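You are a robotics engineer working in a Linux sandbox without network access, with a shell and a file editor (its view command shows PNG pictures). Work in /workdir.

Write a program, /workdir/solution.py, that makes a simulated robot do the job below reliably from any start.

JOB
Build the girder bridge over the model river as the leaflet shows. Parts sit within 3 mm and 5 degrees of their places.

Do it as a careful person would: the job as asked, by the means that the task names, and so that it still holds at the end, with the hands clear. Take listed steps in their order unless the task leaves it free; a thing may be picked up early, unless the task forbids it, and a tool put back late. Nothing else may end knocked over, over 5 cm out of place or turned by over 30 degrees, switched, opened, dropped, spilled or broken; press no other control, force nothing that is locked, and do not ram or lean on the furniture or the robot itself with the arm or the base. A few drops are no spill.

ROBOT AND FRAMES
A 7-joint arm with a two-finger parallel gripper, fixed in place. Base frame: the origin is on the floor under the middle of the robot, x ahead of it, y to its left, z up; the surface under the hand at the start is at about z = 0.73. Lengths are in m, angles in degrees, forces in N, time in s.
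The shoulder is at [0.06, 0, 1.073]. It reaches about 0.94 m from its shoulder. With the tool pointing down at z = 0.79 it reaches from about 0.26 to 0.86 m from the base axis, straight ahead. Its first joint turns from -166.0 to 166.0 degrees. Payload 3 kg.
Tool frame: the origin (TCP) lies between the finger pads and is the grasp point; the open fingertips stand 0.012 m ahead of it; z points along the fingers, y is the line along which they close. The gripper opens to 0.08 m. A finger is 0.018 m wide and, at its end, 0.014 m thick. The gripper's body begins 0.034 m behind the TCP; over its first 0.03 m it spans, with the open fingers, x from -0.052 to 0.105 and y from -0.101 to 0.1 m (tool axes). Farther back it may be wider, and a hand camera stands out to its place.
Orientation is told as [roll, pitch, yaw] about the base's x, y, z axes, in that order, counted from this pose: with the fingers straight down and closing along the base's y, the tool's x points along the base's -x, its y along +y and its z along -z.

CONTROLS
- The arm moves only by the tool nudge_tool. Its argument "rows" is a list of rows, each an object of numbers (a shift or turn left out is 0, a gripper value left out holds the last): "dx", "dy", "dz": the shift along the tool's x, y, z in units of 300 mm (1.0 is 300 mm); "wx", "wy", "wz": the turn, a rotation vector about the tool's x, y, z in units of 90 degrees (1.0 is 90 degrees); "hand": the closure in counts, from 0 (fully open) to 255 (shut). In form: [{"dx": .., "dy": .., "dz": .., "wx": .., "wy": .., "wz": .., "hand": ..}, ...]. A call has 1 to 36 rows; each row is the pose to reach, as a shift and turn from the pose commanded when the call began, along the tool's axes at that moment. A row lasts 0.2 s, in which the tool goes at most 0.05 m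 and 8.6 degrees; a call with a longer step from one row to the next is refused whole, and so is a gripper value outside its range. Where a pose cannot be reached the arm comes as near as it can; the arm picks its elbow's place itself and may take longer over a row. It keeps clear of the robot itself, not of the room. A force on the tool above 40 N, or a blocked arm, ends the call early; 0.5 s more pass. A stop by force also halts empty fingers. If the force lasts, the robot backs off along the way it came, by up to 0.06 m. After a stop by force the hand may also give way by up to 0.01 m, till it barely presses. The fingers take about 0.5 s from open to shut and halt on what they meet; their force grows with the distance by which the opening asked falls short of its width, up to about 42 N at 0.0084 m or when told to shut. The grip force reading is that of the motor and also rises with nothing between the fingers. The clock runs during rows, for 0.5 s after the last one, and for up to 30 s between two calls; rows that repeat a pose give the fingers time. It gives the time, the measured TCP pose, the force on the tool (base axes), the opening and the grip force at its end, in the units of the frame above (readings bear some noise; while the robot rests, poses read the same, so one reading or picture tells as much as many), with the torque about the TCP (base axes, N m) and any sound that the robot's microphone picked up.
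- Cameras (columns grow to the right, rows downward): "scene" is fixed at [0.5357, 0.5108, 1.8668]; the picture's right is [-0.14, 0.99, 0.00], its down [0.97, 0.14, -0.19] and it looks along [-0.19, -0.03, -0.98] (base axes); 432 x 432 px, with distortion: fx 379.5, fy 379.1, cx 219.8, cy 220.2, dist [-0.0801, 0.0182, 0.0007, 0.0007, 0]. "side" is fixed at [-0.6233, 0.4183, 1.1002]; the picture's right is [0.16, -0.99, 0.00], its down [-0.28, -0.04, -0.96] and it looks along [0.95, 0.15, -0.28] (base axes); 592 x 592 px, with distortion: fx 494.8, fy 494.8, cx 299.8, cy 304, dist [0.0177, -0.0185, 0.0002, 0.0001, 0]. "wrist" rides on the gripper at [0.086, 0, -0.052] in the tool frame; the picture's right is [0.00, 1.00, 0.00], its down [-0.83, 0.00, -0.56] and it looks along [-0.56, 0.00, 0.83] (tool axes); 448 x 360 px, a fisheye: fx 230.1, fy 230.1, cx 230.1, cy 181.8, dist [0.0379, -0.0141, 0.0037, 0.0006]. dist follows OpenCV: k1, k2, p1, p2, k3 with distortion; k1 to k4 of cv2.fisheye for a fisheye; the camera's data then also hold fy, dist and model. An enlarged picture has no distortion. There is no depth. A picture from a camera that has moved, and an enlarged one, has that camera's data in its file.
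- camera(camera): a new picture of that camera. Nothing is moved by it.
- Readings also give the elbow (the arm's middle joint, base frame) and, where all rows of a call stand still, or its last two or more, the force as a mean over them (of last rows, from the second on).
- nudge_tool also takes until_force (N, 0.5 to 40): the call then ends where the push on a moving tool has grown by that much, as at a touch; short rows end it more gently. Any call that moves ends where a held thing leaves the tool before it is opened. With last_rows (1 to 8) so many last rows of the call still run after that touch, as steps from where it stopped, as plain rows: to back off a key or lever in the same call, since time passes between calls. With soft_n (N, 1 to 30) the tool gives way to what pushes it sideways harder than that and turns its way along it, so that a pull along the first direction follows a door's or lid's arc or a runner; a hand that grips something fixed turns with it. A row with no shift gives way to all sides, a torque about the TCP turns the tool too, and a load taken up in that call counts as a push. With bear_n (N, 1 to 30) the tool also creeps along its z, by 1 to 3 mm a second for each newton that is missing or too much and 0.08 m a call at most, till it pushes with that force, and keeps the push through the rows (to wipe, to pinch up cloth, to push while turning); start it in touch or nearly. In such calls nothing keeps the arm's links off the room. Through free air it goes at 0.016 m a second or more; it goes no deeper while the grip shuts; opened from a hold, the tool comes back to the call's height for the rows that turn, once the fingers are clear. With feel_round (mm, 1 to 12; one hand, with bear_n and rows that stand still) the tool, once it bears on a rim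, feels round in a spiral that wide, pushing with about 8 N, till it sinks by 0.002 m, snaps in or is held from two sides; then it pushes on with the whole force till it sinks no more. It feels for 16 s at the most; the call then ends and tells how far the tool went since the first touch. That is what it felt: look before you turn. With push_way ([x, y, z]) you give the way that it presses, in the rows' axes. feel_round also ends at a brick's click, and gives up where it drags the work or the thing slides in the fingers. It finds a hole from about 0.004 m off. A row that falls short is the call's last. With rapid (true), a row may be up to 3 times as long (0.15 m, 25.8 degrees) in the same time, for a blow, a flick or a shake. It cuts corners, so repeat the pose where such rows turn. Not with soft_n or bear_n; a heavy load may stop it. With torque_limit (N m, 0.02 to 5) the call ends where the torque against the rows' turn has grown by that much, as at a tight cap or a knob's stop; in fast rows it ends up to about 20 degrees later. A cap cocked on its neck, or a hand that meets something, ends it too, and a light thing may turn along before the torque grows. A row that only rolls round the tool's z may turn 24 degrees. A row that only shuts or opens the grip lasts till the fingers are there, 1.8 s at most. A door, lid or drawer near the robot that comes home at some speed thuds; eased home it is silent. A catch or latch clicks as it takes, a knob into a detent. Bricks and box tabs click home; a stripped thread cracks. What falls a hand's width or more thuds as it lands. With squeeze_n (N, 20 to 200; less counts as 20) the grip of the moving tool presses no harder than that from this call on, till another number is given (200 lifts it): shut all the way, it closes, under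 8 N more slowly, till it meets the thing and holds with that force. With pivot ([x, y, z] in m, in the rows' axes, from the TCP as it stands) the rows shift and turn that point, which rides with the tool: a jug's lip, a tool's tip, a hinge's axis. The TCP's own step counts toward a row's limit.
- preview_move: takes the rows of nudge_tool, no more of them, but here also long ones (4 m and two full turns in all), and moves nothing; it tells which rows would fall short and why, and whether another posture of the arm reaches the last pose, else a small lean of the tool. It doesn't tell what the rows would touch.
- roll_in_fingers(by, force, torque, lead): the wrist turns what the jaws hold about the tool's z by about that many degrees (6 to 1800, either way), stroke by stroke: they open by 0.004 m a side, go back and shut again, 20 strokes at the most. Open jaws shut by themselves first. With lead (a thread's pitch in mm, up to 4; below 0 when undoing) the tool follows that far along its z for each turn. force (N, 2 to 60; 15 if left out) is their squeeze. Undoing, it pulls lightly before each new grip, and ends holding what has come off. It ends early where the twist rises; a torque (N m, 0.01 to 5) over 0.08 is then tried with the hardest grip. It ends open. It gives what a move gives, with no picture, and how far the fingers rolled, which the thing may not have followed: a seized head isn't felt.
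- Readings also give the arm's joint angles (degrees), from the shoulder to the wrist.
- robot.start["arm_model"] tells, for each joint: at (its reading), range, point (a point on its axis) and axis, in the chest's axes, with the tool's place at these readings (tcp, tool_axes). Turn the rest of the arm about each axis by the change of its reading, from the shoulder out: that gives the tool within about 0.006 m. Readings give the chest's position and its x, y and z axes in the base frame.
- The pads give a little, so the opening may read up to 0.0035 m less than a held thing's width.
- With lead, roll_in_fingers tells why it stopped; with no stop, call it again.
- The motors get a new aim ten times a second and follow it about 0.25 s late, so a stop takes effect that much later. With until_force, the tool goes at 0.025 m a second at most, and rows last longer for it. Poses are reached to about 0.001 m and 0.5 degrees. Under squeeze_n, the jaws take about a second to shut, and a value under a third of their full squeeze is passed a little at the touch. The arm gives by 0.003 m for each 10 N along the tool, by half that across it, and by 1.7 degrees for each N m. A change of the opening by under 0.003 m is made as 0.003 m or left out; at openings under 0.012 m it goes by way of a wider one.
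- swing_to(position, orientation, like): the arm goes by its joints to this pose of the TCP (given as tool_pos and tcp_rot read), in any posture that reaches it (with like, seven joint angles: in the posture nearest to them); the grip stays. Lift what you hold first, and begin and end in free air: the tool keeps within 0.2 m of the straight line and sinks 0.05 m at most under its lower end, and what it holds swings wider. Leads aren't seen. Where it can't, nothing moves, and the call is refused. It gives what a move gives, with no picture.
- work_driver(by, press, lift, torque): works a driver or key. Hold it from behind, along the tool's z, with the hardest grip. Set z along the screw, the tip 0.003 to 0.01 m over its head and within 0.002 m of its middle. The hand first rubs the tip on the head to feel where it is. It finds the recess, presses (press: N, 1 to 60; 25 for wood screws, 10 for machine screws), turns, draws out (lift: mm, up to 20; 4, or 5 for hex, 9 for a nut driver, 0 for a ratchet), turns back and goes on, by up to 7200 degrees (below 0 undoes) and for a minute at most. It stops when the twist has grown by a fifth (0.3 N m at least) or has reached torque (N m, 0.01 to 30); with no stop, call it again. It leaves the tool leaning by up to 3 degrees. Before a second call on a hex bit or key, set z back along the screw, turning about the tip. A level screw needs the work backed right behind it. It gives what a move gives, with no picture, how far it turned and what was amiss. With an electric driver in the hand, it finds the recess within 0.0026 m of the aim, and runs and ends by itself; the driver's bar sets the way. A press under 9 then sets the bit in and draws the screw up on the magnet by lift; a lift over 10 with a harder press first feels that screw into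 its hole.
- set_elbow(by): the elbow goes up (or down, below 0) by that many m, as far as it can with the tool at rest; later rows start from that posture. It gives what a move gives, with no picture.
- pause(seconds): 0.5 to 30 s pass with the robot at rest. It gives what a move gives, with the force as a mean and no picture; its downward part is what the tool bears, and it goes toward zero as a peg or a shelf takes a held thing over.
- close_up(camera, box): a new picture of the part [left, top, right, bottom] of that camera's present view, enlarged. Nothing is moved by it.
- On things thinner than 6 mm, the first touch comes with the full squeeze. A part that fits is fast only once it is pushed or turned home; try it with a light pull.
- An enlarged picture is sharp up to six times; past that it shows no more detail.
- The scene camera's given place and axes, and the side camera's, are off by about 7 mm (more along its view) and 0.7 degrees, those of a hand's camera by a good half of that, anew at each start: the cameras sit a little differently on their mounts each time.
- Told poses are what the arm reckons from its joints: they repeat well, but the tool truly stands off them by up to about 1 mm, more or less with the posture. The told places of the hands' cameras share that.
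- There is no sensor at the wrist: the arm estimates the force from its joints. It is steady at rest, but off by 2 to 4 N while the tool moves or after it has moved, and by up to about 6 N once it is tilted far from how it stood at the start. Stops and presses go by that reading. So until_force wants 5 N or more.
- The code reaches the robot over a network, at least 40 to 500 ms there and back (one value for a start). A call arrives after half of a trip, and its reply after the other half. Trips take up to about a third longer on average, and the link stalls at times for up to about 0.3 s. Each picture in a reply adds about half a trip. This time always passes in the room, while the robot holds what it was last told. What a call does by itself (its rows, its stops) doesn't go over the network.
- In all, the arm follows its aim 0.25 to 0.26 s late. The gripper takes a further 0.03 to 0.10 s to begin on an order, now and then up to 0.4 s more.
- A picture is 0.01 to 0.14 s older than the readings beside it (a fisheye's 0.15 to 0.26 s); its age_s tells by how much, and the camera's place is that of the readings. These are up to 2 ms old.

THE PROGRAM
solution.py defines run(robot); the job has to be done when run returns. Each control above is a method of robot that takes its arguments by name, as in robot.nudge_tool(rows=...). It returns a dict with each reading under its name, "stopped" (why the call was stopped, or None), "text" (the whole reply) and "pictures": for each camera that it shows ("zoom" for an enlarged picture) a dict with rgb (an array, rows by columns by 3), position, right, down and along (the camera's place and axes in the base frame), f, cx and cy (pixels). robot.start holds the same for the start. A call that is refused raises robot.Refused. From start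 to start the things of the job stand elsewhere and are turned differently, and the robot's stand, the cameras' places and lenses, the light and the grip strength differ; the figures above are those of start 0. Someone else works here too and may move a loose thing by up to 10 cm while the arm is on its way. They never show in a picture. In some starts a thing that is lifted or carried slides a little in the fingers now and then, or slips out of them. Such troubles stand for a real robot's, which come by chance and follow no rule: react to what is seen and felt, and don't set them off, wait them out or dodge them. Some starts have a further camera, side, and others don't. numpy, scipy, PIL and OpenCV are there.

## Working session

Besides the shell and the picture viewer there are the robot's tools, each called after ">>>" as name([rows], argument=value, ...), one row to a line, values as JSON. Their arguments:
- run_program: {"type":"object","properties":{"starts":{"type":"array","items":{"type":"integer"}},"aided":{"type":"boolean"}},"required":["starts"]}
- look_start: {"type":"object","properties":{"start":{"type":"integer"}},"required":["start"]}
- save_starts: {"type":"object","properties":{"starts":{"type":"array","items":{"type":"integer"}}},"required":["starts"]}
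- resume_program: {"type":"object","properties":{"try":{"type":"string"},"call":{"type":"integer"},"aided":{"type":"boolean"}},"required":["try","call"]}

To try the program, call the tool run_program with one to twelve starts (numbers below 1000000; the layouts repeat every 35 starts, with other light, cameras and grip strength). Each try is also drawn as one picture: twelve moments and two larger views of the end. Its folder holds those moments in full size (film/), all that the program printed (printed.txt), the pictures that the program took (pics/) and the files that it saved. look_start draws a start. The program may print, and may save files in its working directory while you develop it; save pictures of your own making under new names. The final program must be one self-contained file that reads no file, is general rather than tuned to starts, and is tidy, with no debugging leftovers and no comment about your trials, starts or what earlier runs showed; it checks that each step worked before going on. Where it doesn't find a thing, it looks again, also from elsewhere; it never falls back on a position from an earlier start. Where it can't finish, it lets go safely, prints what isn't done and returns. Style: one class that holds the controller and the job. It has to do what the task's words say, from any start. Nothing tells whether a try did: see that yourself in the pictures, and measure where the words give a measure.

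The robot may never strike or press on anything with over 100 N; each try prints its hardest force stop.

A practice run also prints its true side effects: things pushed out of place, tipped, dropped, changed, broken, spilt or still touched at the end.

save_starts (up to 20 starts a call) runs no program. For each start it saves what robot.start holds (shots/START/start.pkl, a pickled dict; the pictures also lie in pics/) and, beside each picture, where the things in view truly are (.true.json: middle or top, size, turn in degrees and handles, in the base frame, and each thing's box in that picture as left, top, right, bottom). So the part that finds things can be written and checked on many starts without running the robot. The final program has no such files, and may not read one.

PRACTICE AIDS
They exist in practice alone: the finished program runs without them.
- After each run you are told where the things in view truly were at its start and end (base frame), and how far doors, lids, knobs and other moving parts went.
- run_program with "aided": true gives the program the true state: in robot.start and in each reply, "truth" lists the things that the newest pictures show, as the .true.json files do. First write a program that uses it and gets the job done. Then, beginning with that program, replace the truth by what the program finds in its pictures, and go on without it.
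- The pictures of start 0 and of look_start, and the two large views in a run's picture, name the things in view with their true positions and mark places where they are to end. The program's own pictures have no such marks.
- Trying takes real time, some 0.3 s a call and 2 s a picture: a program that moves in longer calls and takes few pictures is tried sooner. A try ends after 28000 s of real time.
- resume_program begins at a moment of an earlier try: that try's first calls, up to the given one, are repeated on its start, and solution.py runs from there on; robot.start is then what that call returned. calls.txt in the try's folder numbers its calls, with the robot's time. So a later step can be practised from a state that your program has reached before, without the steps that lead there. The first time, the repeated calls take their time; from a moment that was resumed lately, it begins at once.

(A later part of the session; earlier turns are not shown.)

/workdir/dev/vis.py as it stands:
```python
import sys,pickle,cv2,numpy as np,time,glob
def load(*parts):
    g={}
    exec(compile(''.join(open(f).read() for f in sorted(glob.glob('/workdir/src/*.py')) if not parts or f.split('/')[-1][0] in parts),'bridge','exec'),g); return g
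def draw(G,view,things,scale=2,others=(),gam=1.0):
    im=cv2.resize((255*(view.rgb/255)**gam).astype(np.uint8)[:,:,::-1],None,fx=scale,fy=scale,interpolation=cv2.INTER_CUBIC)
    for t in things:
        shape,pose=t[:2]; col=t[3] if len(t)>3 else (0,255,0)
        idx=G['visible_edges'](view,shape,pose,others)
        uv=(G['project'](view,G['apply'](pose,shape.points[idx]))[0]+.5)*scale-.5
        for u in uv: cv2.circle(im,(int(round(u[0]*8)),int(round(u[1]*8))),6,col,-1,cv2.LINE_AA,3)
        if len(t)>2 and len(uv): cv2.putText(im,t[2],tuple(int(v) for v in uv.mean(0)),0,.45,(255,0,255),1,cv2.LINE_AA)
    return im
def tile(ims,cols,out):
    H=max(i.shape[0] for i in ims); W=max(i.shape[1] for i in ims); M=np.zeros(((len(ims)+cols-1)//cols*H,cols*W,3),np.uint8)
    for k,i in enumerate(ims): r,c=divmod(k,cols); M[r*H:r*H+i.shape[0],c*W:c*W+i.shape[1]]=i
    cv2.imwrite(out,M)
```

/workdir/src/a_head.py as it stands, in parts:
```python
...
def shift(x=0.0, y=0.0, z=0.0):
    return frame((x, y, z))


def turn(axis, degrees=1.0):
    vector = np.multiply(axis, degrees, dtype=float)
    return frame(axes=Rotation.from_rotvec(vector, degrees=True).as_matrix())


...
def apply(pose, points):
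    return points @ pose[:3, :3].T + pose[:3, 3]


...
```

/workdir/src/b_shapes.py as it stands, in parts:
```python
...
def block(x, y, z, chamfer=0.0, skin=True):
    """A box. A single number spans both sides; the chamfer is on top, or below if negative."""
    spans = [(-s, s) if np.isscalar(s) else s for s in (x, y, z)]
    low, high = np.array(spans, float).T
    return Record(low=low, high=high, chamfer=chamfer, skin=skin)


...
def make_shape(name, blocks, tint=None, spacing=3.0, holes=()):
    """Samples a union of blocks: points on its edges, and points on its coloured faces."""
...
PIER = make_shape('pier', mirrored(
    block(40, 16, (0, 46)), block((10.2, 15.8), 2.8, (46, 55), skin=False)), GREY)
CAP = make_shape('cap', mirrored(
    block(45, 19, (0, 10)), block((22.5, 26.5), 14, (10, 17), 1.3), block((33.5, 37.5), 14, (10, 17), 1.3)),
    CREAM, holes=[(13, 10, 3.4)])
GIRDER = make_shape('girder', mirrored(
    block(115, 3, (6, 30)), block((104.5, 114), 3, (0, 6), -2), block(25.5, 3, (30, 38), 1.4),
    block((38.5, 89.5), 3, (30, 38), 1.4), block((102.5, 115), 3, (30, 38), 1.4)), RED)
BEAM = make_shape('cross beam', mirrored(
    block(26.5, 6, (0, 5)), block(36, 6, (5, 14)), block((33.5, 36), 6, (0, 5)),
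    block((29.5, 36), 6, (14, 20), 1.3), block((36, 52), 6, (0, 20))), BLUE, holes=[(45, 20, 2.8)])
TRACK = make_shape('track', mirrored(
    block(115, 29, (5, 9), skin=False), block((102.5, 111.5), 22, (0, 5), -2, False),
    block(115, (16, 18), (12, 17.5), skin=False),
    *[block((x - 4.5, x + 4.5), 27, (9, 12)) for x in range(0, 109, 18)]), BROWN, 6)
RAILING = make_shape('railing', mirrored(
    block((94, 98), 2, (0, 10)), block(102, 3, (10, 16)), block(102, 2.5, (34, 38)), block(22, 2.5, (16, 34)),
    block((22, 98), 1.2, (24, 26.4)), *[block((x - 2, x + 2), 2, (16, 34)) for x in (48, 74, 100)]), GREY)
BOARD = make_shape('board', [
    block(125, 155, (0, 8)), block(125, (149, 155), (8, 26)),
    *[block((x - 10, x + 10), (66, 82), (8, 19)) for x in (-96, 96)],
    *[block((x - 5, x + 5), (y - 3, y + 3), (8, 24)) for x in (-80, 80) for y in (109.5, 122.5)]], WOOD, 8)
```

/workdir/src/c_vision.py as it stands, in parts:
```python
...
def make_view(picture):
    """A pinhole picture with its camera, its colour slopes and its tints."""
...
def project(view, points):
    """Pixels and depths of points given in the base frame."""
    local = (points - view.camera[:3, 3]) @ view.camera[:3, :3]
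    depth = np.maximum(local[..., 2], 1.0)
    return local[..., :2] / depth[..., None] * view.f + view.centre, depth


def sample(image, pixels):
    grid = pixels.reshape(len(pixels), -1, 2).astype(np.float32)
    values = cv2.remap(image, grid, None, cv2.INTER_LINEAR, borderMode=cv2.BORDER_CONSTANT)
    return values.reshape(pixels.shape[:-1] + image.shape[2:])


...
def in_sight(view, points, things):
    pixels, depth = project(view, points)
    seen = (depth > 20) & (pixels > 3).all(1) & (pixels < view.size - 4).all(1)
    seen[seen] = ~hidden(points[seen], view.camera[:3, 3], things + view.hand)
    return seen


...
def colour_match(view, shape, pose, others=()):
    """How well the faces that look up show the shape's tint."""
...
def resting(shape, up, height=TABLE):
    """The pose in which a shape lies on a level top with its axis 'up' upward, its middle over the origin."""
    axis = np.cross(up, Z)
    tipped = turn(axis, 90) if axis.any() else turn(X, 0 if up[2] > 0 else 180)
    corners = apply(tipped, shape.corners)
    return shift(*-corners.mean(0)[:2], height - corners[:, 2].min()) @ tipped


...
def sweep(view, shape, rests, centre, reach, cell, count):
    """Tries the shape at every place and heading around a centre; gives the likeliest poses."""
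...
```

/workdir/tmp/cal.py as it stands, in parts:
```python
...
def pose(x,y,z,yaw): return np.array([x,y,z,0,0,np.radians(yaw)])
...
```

View /workdir/tmp/a.png

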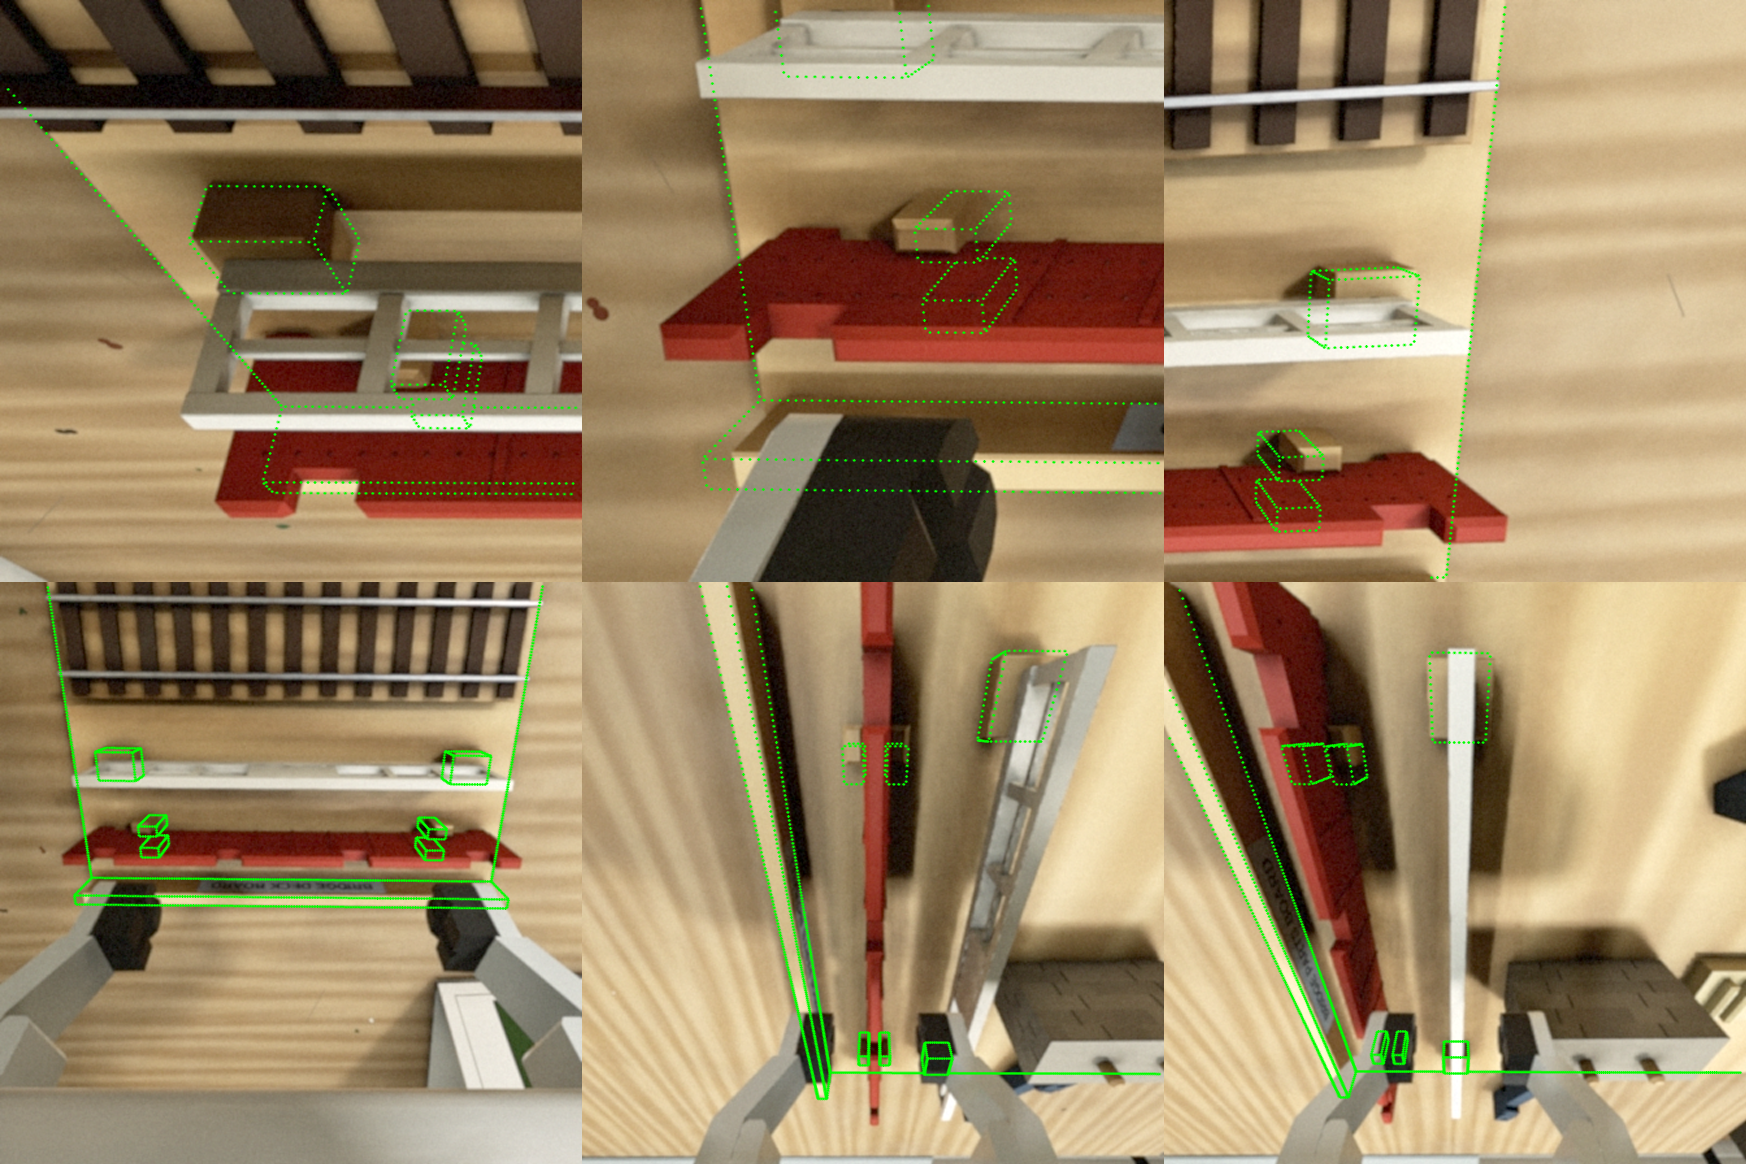

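```bash
cd /workdir; sed -i 's/block(125, (149, 155), (8, 26))/block(121, (149, 155), (8, 26))/; s/(8, 24)) for x in (-80, 80)/(8, 22)) for x in (-85, 85)/' src/b_shapes.py
cat > tmp/v4.py <<'E'
import sys; sys.path.insert(0,'dev')
from vis import *; from truth import truth
np.set_printoptions(suppress=True,linewidth=160)
G=load(); globals().update({k:v for k,v in G.items() if not k.startswith('__')})
NAME={'base':'river base','pier':'stone pier','cap':'pier cap','girder':'plate girder','cross beam':'cross beam','track':'track deck','railing':'bridge railing','board':'board'}
out=[]
for st in [int(a) for a in sys.argv[1:]]:
    S=pickle.load(open(f'runs/008_start{st}/shots.pkl','rb'))
    for i in (3,5):
        v=make_view(S[i]['pic']); c=v.camera[:3,3]+v.camera[:3,2]*(740-v.camera[2,3])/v.camera[2,2]; tr=S[i]['truth']
        things=[]
        for sh in (BOARD,PIER,CAP,GIRDER,BEAM,TRACK,RAILING):
            t0=time.time()
            rests=[resting(sh,u,TABLE+(0 if sh is BOARD else 6)) for u in ([Z,Y] if sh in (PIER,BEAM) else [Z])]
            C=sweep(v,sh,rests,c,300,4 if sh is BOARD else 2,4); t1=time.time()
            L=[]
            for sc,p in C:
                f=fit(sh,p,[v],[10,10,4,4,4,10],4); f.col=colour_match(v,sh,f.pose); f.sc=sc
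                m=apply(f.pose,sh.middle); d=min([np.linalg.norm((np.array(t['centre'])*1000-m)[:2]) for t in tr if t['name'].endswith(NAME[sh.name])]+[999]); f.d=d; L.append(f)
                pts=apply(f.pose,sh.skin[sh.normals@f.pose[2,:3]>.5]); f.t=np.median(sample(v.tints,project(v,pts)[0]),0)
                out.append((st,i,sh.name,sc,f.match,f.col,d,f.t))
            n=sum(t['name'].endswith(NAME[sh.name]) for t in tr)
            print(st,i,sh.name[:5],n,f'{t1-t0:.1f}s',' | '.join(f"{'*' if f.d<12 else ' '}{f.sc:.2f} {f.match:.2f} {f.col:.1f}" for f in L[:6]))
pickle.dump(out,open('tmp/det.pkl','wb'))
E
python tmp/v4.py 35 38 43
```

```text
35 3 board 1 0.4s  0.75 0.22 0.8 |  0.73 0.13 0.9 |  0.73 0.16 0.8 |  0.72 0.26 0.7
35 3 pier 2 1.5s *1.01 0.56 1.0 |  1.00 0.68 1.0 |  0.95 0.54 1.0 |  0.89 0.15 0.9 |  0.88 0.43 1.0 |  0.87 0.14 1.0
35 3 cap 2 0.4s *1.12 0.54 1.0 |  0.95 0.43 1.0 | *0.89 0.38 1.0 |  0.87 0.24 0.3
35 3 girde 2 0.6s  0.86 0.30 0.5 |  0.81 0.34 0.6 |  0.77 0.28 0.5 | *0.75 0.66 1.0
35 3 cross 4 1.1s *1.16 0.62 1.0 | *1.09 0.65 1.0 | *1.00 0.51 0.6 | *0.98 0.44 0.7 | *0.97 0.55 0.8 | *0.87 0.28 0.6
35 3 track 1 1.0s  0.81 0.18 1.0 |  0.78 0.18 1.0 |  0.75 0.21 1.0 |  0.74 0.10 1.0
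35 3 raili 2 1.4s *1.03 0.28 0.9 |  0.94 0.21 0.5 |  0.94 0.35 1.0 |  0.92 0.51 0.3
35 5 board 1 0.4s  0.92 0.31 0.8 |  0.90 0.25 0.8 |  0.90 0.23 0.8 |  0.90 0.29 0.9
35 5 pier 2 1.5s *1.13 0.72 1.0 |  1.04 0.70 0.8 | *1.00 0.63 1.0 |  1.00 0.66 0.5 |  0.99 0.66 0.4 |  0.99 0.68 0.5
35 5 cap 2 0.4s *1.24 0.63 1.0 |  1.04 0.45 0.6 | *1.03 0.43 1.0 |  1.02 0.43 1.0
35 5 girde 2 0.6s *1.19 0.64 1.0 |  1.07 0.44 0.7 |  1.02 0.43 0.7 |  0.94 0.42 0.7
35 5 cross 4 1.1s *1.16 0.71 1.0 | *1.15 0.65 1.0 | *0.99 0.52 0.7 | *0.98 0.34 0.7 |  0.90 0.32 0.7 |  0.89 0.49 0.9
35 5 track 1 1.0s *1.20 0.66 1.0 |  1.13 0.58 1.0 |  1.08 0.57 1.0 |  1.05 0.47 1.0
35 5 raili 2 1.3s  1.30 0.86 1.0 |  1.28 0.85 1.0 | *1.24 0.52 0.9 |  1.23 0.80 1.0
38 3 board 1 0.3s  0.76 0.11 0.8 |  0.69 0.10 0.7 |  0.68 0.15 0.7 | *0.68 0.26 0.6
38 3 pier 2 1.4s  1.14 0.60 1.0 | *1.10 0.72 1.0 |  0.97 0.54 0.9 |  0.92 0.46 0.9 |  0.87 0.42 1.0 |  0.86 0.26 0.9
38 3 cap 2 0.4s *1.18 0.49 0.9 |  0.99 0.32 0.9 | *0.97 0.37 0.9 |  0.87 0.25 0.7
38 3 girde 2 0.6s *1.12 0.47 0.7 |  0.99 0.40 0.6 |  0.98 0.50 0.7 |  0.90 0.37 0.4
38 3 cross 4 1.1s *1.13 0.63 1.0 | *1.11 0.70 1.0 | *1.04 0.54 0.9 | *0.97 0.35 0.6 |  0.86 0.31 0.7 |  0.85 0.29 0.6
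38 3 track 1 1.1s  0.90 0.22 1.0 |  0.87 0.23 0.5 |  0.85 0.20 1.0 |  0.83 0.18 1.0
38 3 raili 2 1.3s  1.14 0.36 0.8 |  1.14 0.33 0.8 |  1.10 0.50 1.0 |  1.10 0.28 0.8
38 5 board 1 0.3s  0.91 0.19 0.9 |  0.90 0.37 0.8 |  0.85 0.17 0.8 |  0.84 0.22 0.9
38 5 pier 2 1.4s *1.18 0.59 1.0 |  1.13 0.72 0.7 |  1.11 0.60 0.6 |  1.10 0.67 0.6 |  1.08 0.61 0.8 |  1.03 0.59 0.7
38 5 cap 2 0.4s *1.25 0.47 1.0 |  1.07 0.53 0.6 |  1.04 0.53 0.6 |  1.04 0.53 0.6
38 5 girde 2 0.6s *1.22 0.65 1.0 |  1.05 0.43 0.6 |  1.04 0.44 0.6 |  0.95 0.45 0.7
38 5 cross 4 1.1s *1.18 0.62 1.0 | *1.10 0.71 1.0 | *0.98 0.54 0.7 |  0.90 0.53 0.6 | *0.87 0.42 1.0 |  0.86 0.42 0.5
38 5 track 1 1.1s *1.22 0.66 1.0 |  1.13 0.58 1.0 |  1.09 0.57 1.0 |  1.03 0.48 1.0
38 5 raili 2 1.4s  1.27 0.86 1.0 | *1.24 0.43 1.0 |  1.22 0.84 1.0 |  1.22 0.86 1.0
43 3 board 1 0.4s  0.90 0.24 0.9 | *0.89 0.33 0.9 |  0.89 0.26 0.9 |  0.79 0.21 1.0
43 3 pier 2 1.5s  1.23 0.71 1.0 | *1.16 0.73 1.0 | *1.01 0.51 0.7 |  0.96 0.51 0.9 |  0.92 0.47 1.0 |  0.90 0.37 0.9
43 3 cap 2 0.4s *1.24 0.71 1.0 |  0.99 0.52 1.0 | *0.96 0.47 1.0 |  0.87 0.31 0.8
43 3 girde 2 0.6s *1.20 0.74 1.0 |  1.01 0.48 0.7 |  1.01 0.42 0.7 |  0.94 0.50 0.7
43 3 cross 4 1.2s *1.27 0.79 1.0 | *1.14 0.73 1.0 | *1.11 0.63 0.7 | *1.04 0.53 0.6 |  0.89 0.35 0.7 |  0.89 0.47 0.8
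43 3 track 1 1.1s  0.91 0.29 0.8 |  0.91 0.22 1.0 |  0.87 0.20 0.9 |  0.87 0.23 1.0
43 3 raili 2 1.4s  1.17 0.49 0.8 |  1.16 0.39 0.8 |  1.14 0.38 0.7 | *1.13 0.43 1.0
43 5 board 1 0.4s  0.94 0.26 0.9 |  0.94 0.41 0.7 |  0.91 0.16 0.9 |  0.91 0.21 0.8
43 5 pier 2 1.5s *1.25 0.75 1.0 |  1.11 0.57 0.8 |  0.99 0.30 1.0 |  0.98 0.41 0.8 | *0.96 0.47 0.8 |  0.96 0.42 0.9
43 5 cap 2 0.4s *1.29 0.69 1.0 |  1.00 0.34 0.9 | *0.97 0.31 1.0 |  0.93 0.50 0.2
43 5 girde 2 0.6s *1.25 0.73 1.0 |  1.05 0.44 0.7 |  1.05 0.43 0.7 |  0.97 0.52 0.8
43 5 cross 4 1.2s *1.23 0.81 1.0 | *1.17 0.67 1.0 | *1.05 0.40 0.7 | *0.97 0.49 0.7 |  0.94 0.36 0.7 |  0.91 0.38 0.8
43 5 track 1 1.0s *1.24 0.80 1.0 |  1.13 0.70 1.0 |  1.10 0.69 1.0 |  1.01 0.58 1.0
43 5 raili 2 1.3s *1.25 0.59 1.0 |  1.16 0.49 0.6 |  1.16 0.51 1.0 |  1.15 0.51 0.6
```

```bash
cd /workdir; cat > tmp/v5.py <<'E'
import sys; sys.path.insert(0,'dev')
from vis import *; from truth import truth
np.set_printoptions(suppress=True,linewidth=160)
G=load(); globals().update({k:v for k,v in G.items() if not k.startswith('__')})
ims=[]
for st in (35,38,43):
    S=pickle.load(open(f'runs/008_start{st}/shots.pkl','rb'))
    for i in (3,5):
        v=make_view(S[i]['pic']); c=v.camera[:3,3]+v.camera[:3,2]*(740-v.camera[2,3])/v.camera[2,2]; tr=S[i]['truth']
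        things=[]
        for sh,col,n in ((BOARD,(255,255,0),1),(PIER,(0,255,0),3),(RAILING,(255,0,0),2)):
            rests=[resting(sh,u,TABLE+(0 if sh is BOARD else 6)) for u in ([Z,Y] if sh in (PIER,BEAM) else [Z])]
            for sc,p in sweep(v,sh,rests,c,300,4 if sh is BOARD else 2,4)[:n]:
                f=fit(sh,p,[v],[10,10,4,4,4,10],4); things.append((sh,f.pose,f'{sc:.2f} {f.match:.2f}',col))
        ims.append(draw(G,v,things,1.3))
tile(ims,3,'tmp/a.png')
E
python tmp/v5.py
```

```text
(no output)
```

View /workdir/tmp/a.png

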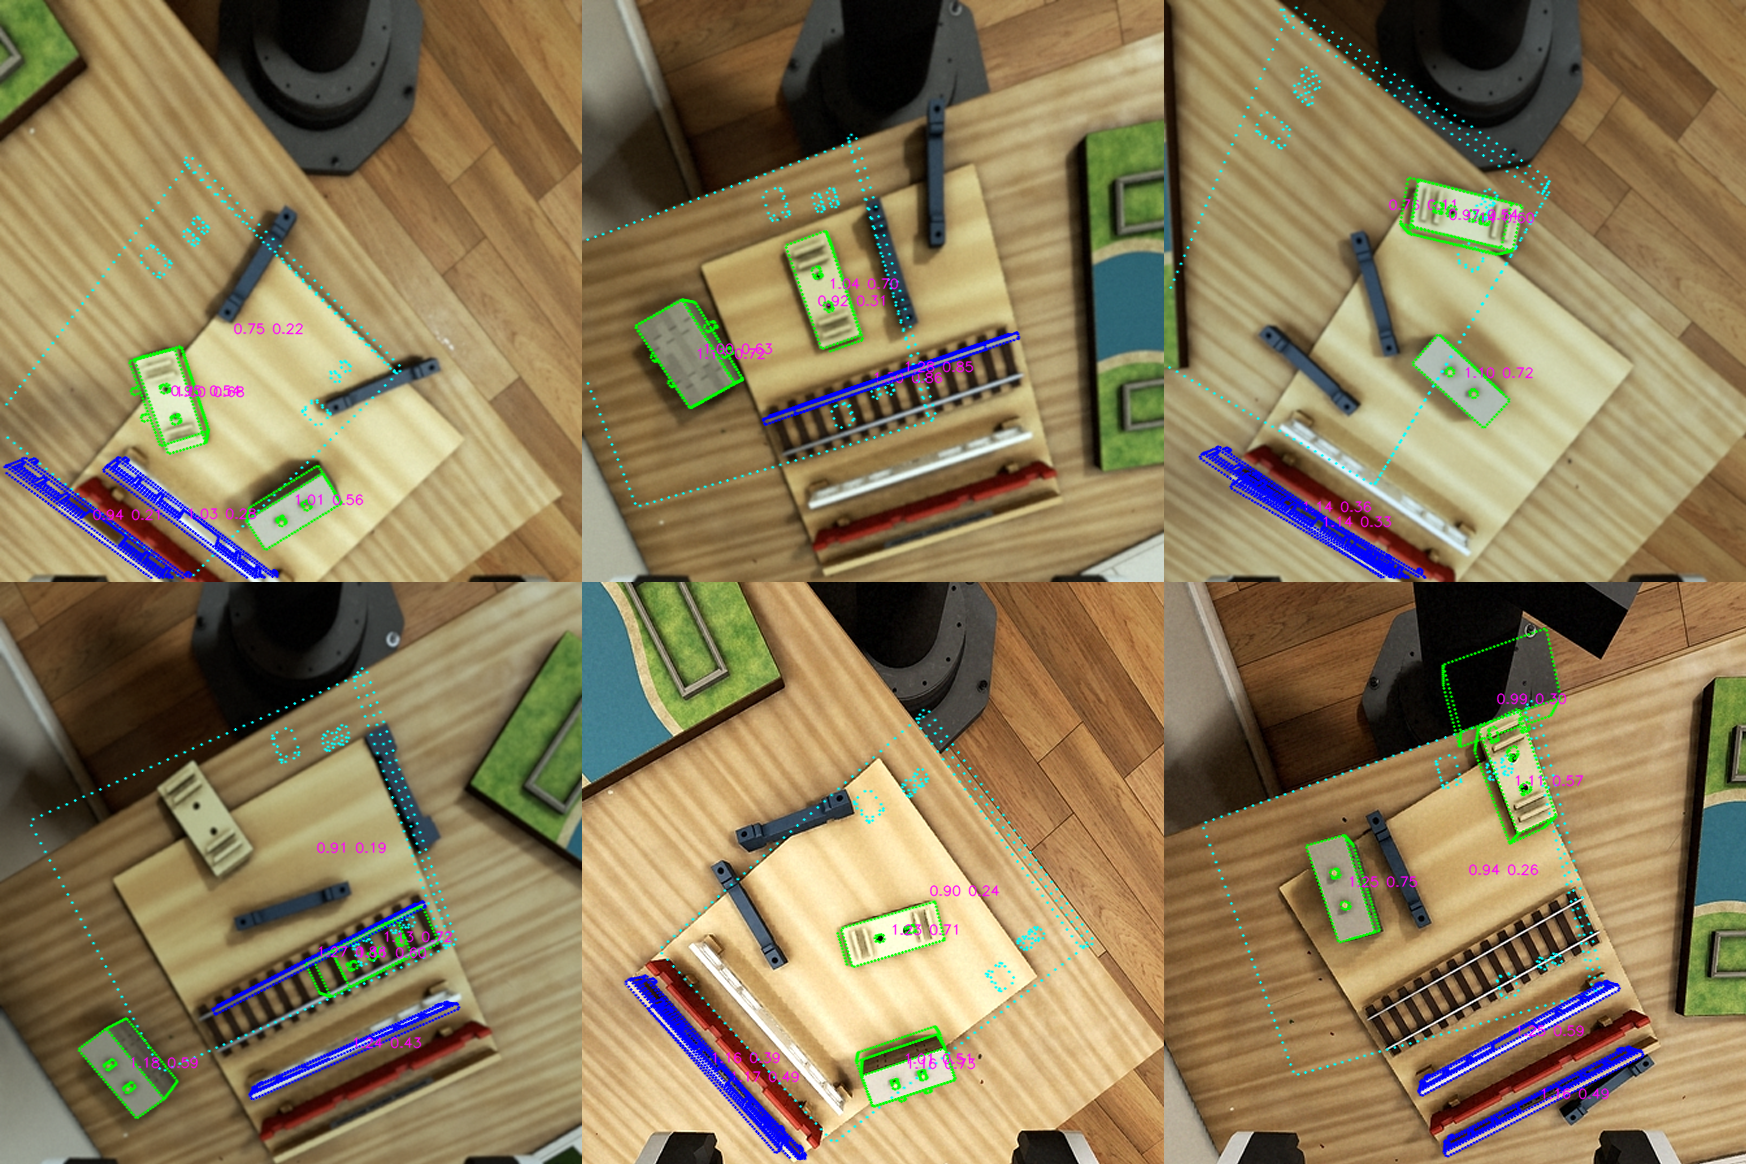

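```bash
cd /workdir; cat > tmp/v6.py <<'E'
import sys; sys.path.insert(0,'dev')
from vis import *; from truth import truth
np.set_printoptions(suppress=True,linewidth=200,precision=2)
G=load(); globals().update({k:v for k,v in G.items() if not k.startswith('__')})
SH={'river base':(BASE,0),'stone pier':(PIER,90),'pier cap':(CAP,90),'plate girder':(GIRDER,0),'cross beam':(BEAM,90),'track deck':(TRACK,0),'bridge railing':(RAILING,0)}
for st in (35,37,38,43,47,48,49,51,56,57,61,66):
    S=pickle.load(open(f'runs/008_start{st}/shots.pkl','rb'))
    for i in (3,5):
        v=make_view(S[i]['pic']); t=v.tints.reshape(-1,2); w=t[(t[:,1]<-.15)&(t[:,0]>0)&(t[:,0]<.5)]; s=f'{st} {i} wood{np.median(w,0)} L{int(np.median(v.rgb[...,1]))} '
        seen=set()
        for t in S[i]['truth']:
            if t['name'] not in SH or t['tilt']>30 or t['name'] in seen: continue
            sh,dy=SH[t['name']]; p=shift(*np.array(t['centre'])*1000)@turn(Z,t['yaw']+dy)@shift(*-sh.middle)
            if not in_sight(v,apply(p,sh.corners),[]).all(): continue
            f=fit(sh,p,[v],[10,10,2,3,3,3],5)
            if f.match<.45: continue
            seen.add(t['name'])
            pts=apply(f.pose,sh.skin[sh.normals@f.pose[2,:3]>.5]); pts=pts[in_sight(v,pts,[(sh,f.pose)])]; u=project(v,pts)[0]
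            s+=f" {sh.name[:3]}{np.median(sample(v.tints,u),0)}{int(np.median(sample(v.rgb,u)[:,1]))}"
        print(s)
E
python tmp/v6.py
```

```text
35 3 wood[ 0.14 -0.37] L143  pie[-0.04 -0.07]200 cap[-0.02 -0.21]219 cro[-0.21  0.14]88
35 5 wood[ 0.17 -0.4 ] L113  cap[ 0.02 -0.3 ]191 gir[ 0.91 -0.3 ]52 cro[-0.27  0.18]61 rai[-0.05 -0.05]205 tra[ 0.28 -0.35]29
37 3 wood[ 0.24 -0.41] L143  pie[ 0.07 -0.12]205 cap[ 0.09 -0.25]222 cro[-0.11  0.11]81
37 5 wood[ 0.27 -0.43] L112  pie[ 0.13 -0.21]124 cap[ 0.12 -0.34]205 cro[-0.15  0.12]63 rai[ 0.06 -0.09]229 tra[ 0.27 -0.41]144
38 3 wood[ 0.11 -0.33] L138  pie[-0.06 -0.04]186 cap[-0.04 -0.19]202 cro[-0.25  0.2 ]83
38 5 wood[ 0.14 -0.35] L105  pie[-0.02 -0.11]135 cap[-0.   -0.27]174 gir[ 0.84 -0.25]50 cro[-0.29  0.21]52 rai[-0.07 -0.02]191 tra[ 0.26 -0.29]28
43 3 wood[ 0.17 -0.34] L164  pie[ 0.03 -0.07]223 cap[ 0.03 -0.21]247 gir[ 0.78 -0.24]97 cro[-0.16  0.15]103
43 5 wood[ 0.22 -0.39] L115  pie[ 0.06 -0.13]159 cap[ 0.08 -0.26]196 gir[ 0.86 -0.27]70 cro[-0.21  0.17]53 rai[ 0.02 -0.05]239 tra[ 0.34 -0.28]34
47 3 wood[ 0.13 -0.3 ] L160  pie[-0.01 -0.05]212 cap[ 0.02 -0.16]233 gir[ 0.73 -0.21]90 cro[-0.2   0.18]92
47 5 wood[ 0.19 -0.35] L123  pie[ 0.03 -0.1 ]171 cap[ 0.04 -0.25]210 gir[ 0.81 -0.23]76 cro[-0.23  0.19]70 rai[ 0.   -0.01]254 tra[ 0.29 -0.28]41
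48 3 wood[ 0.16 -0.39] L141  pie[ 0.01 -0.11]193 cro[-0.19  0.12]79 rai[ 0.14 -0.31]133
48 5 wood[ 0.19 -0.42] L109  pie[ 0.06 -0.21]125 cap[ 0.06 -0.34]181 gir[ 0.93 -0.35]48 cro[-0.23  0.13]55 rai[-0.01 -0.06]236 tra[ 0.32 -0.44]27
49 3 wood[ 0.19 -0.35] L144  cap[ 0.05 -0.22]231 cro[-0.17  0.16]93
49 5 wood[ 0.21 -0.38] L115  pie[ 0.05 -0.14]153 cap[ 0.08 -0.3 ]193 cro[-0.23  0.18]64 rai[ 0.   -0.02]254 tra[ 0.34 -0.36]26
51 3 wood[ 0.15 -0.29] L151  pie[ 0.01 -0.04]198 cap[ 0.03 -0.14]227 gir[ 0.77 -0.18]84 cro[-0.22  0.21]85
51 5 wood[ 0.19 -0.32] L111  pie[ 0.04 -0.11]117 cap[ 0.05 -0.23]188 gir[ 0.88 -0.21]58 cro[-0.26  0.23]59 rai[ 0.01 -0.02]232 tra[ 0.29 -0.22]30
56 3 wood[ 0.18 -0.4 ] L139  pie[ 0.02 -0.11]196 cap[ 0.04 -0.23]223 cro[-0.19  0.14]78
56 5 wood[ 0.2  -0.42] L103  cap[ 0.07 -0.32]175 gir[ 0.91 -0.31]55 cro[-0.23  0.14]54 rai[ 0.01 -0.06]215 tra[ 0.32 -0.34]28
57 3 wood[ 0.16 -0.3 ] L147  pie[ 0.01 -0.06]210 cro[-0.21  0.21]81
57 5 wood[ 0.19 -0.33] L129  pie[ 0.03 -0.1 ]160 cap[ 0.06 -0.25]218 rai[ 0.17 -0.26]130 tra[ 0.18 -0.34]151
61 3 wood[ 0.17 -0.33] L136  pie[ 0.02 -0.06]191 cap[ 0.04 -0.18]215 cro[-0.2   0.19]77 rai[ 0.14 -0.29]146
61 5 wood[ 0.21 -0.35] L115  pie[ 0.04 -0.11]159 cap[ 0.07 -0.3 ]179 cro[-0.22  0.2 ]61 rai[ 0.2  -0.29]108 tra[ 0.33 -0.3 ]32
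66 3 wood[ 0.19 -0.41] L149  pie[ 0.05 -0.14]194 cap[ 0.06 -0.25]213 cro[-0.17  0.1 ]78
66 5 wood[ 0.22 -0.43] L118  pie[ 0.08 -0.21]157 cap[ 0.09 -0.35]194 gir[ 0.95 -0.38]57 cro[-0.17  0.08]67 rai[ 0.03 -0.09]241 tra[ 0.37 -0.44]33
```

```bash
cd /workdir; cat > tmp/v7.py <<'E'
import sys; sys.path.insert(0,'dev')
from vis import *; from truth import truth
np.set_printoptions(suppress=True,linewidth=200,precision=2)
G=load(); globals().update({k:v for k,v in G.items() if not k.startswith('__')})
ims=[]
for st in (35,38,43,47,48,61):
    S=pickle.load(open(f'runs/008_start{st}/shots.pkl','rb'))
    t=[t for s in S for t in s['truth'] if 'leaflet' in t['name']]
    v=make_view(S[2]['pic']); v0=make_view(S[0]['pic'])
    if not t: ims+=[draw(G,v,[],1),draw(G,v0,[],1)]; continue
    t=t[0]; print(t['centre'],t['yaw'],t['size'])
    B=make_shape('l',[block(210,96.5,132.5)],GREY,12); p=shift(*np.array(t['centre'])*1000)@turn(Z,t['yaw'])
    ims+=[draw(G,v,[(B,p)],1),draw(G,v0,[(B,p)],1)]
tile(ims,4,'tmp/a.png')
E
python tmp/v7.py
```

```text
[0.643, 0.626, 0.863] -33.0 [0.42, 0.193, 0.265]
[0.771, 0.609, 0.863] -37.0 [0.42, 0.193, 0.265]
[0.598, 0.658, 0.863] -49.0 [0.42, 0.193, 0.265]
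[0.672, 0.564, 0.863] -46.0 [0.42, 0.193, 0.265]
[0.924, -0.054, 0.863] -86.0 [0.42, 0.193, 0.265]
[1.004, 0.03, 0.863] -89.0 [0.42, 0.193, 0.265]
```

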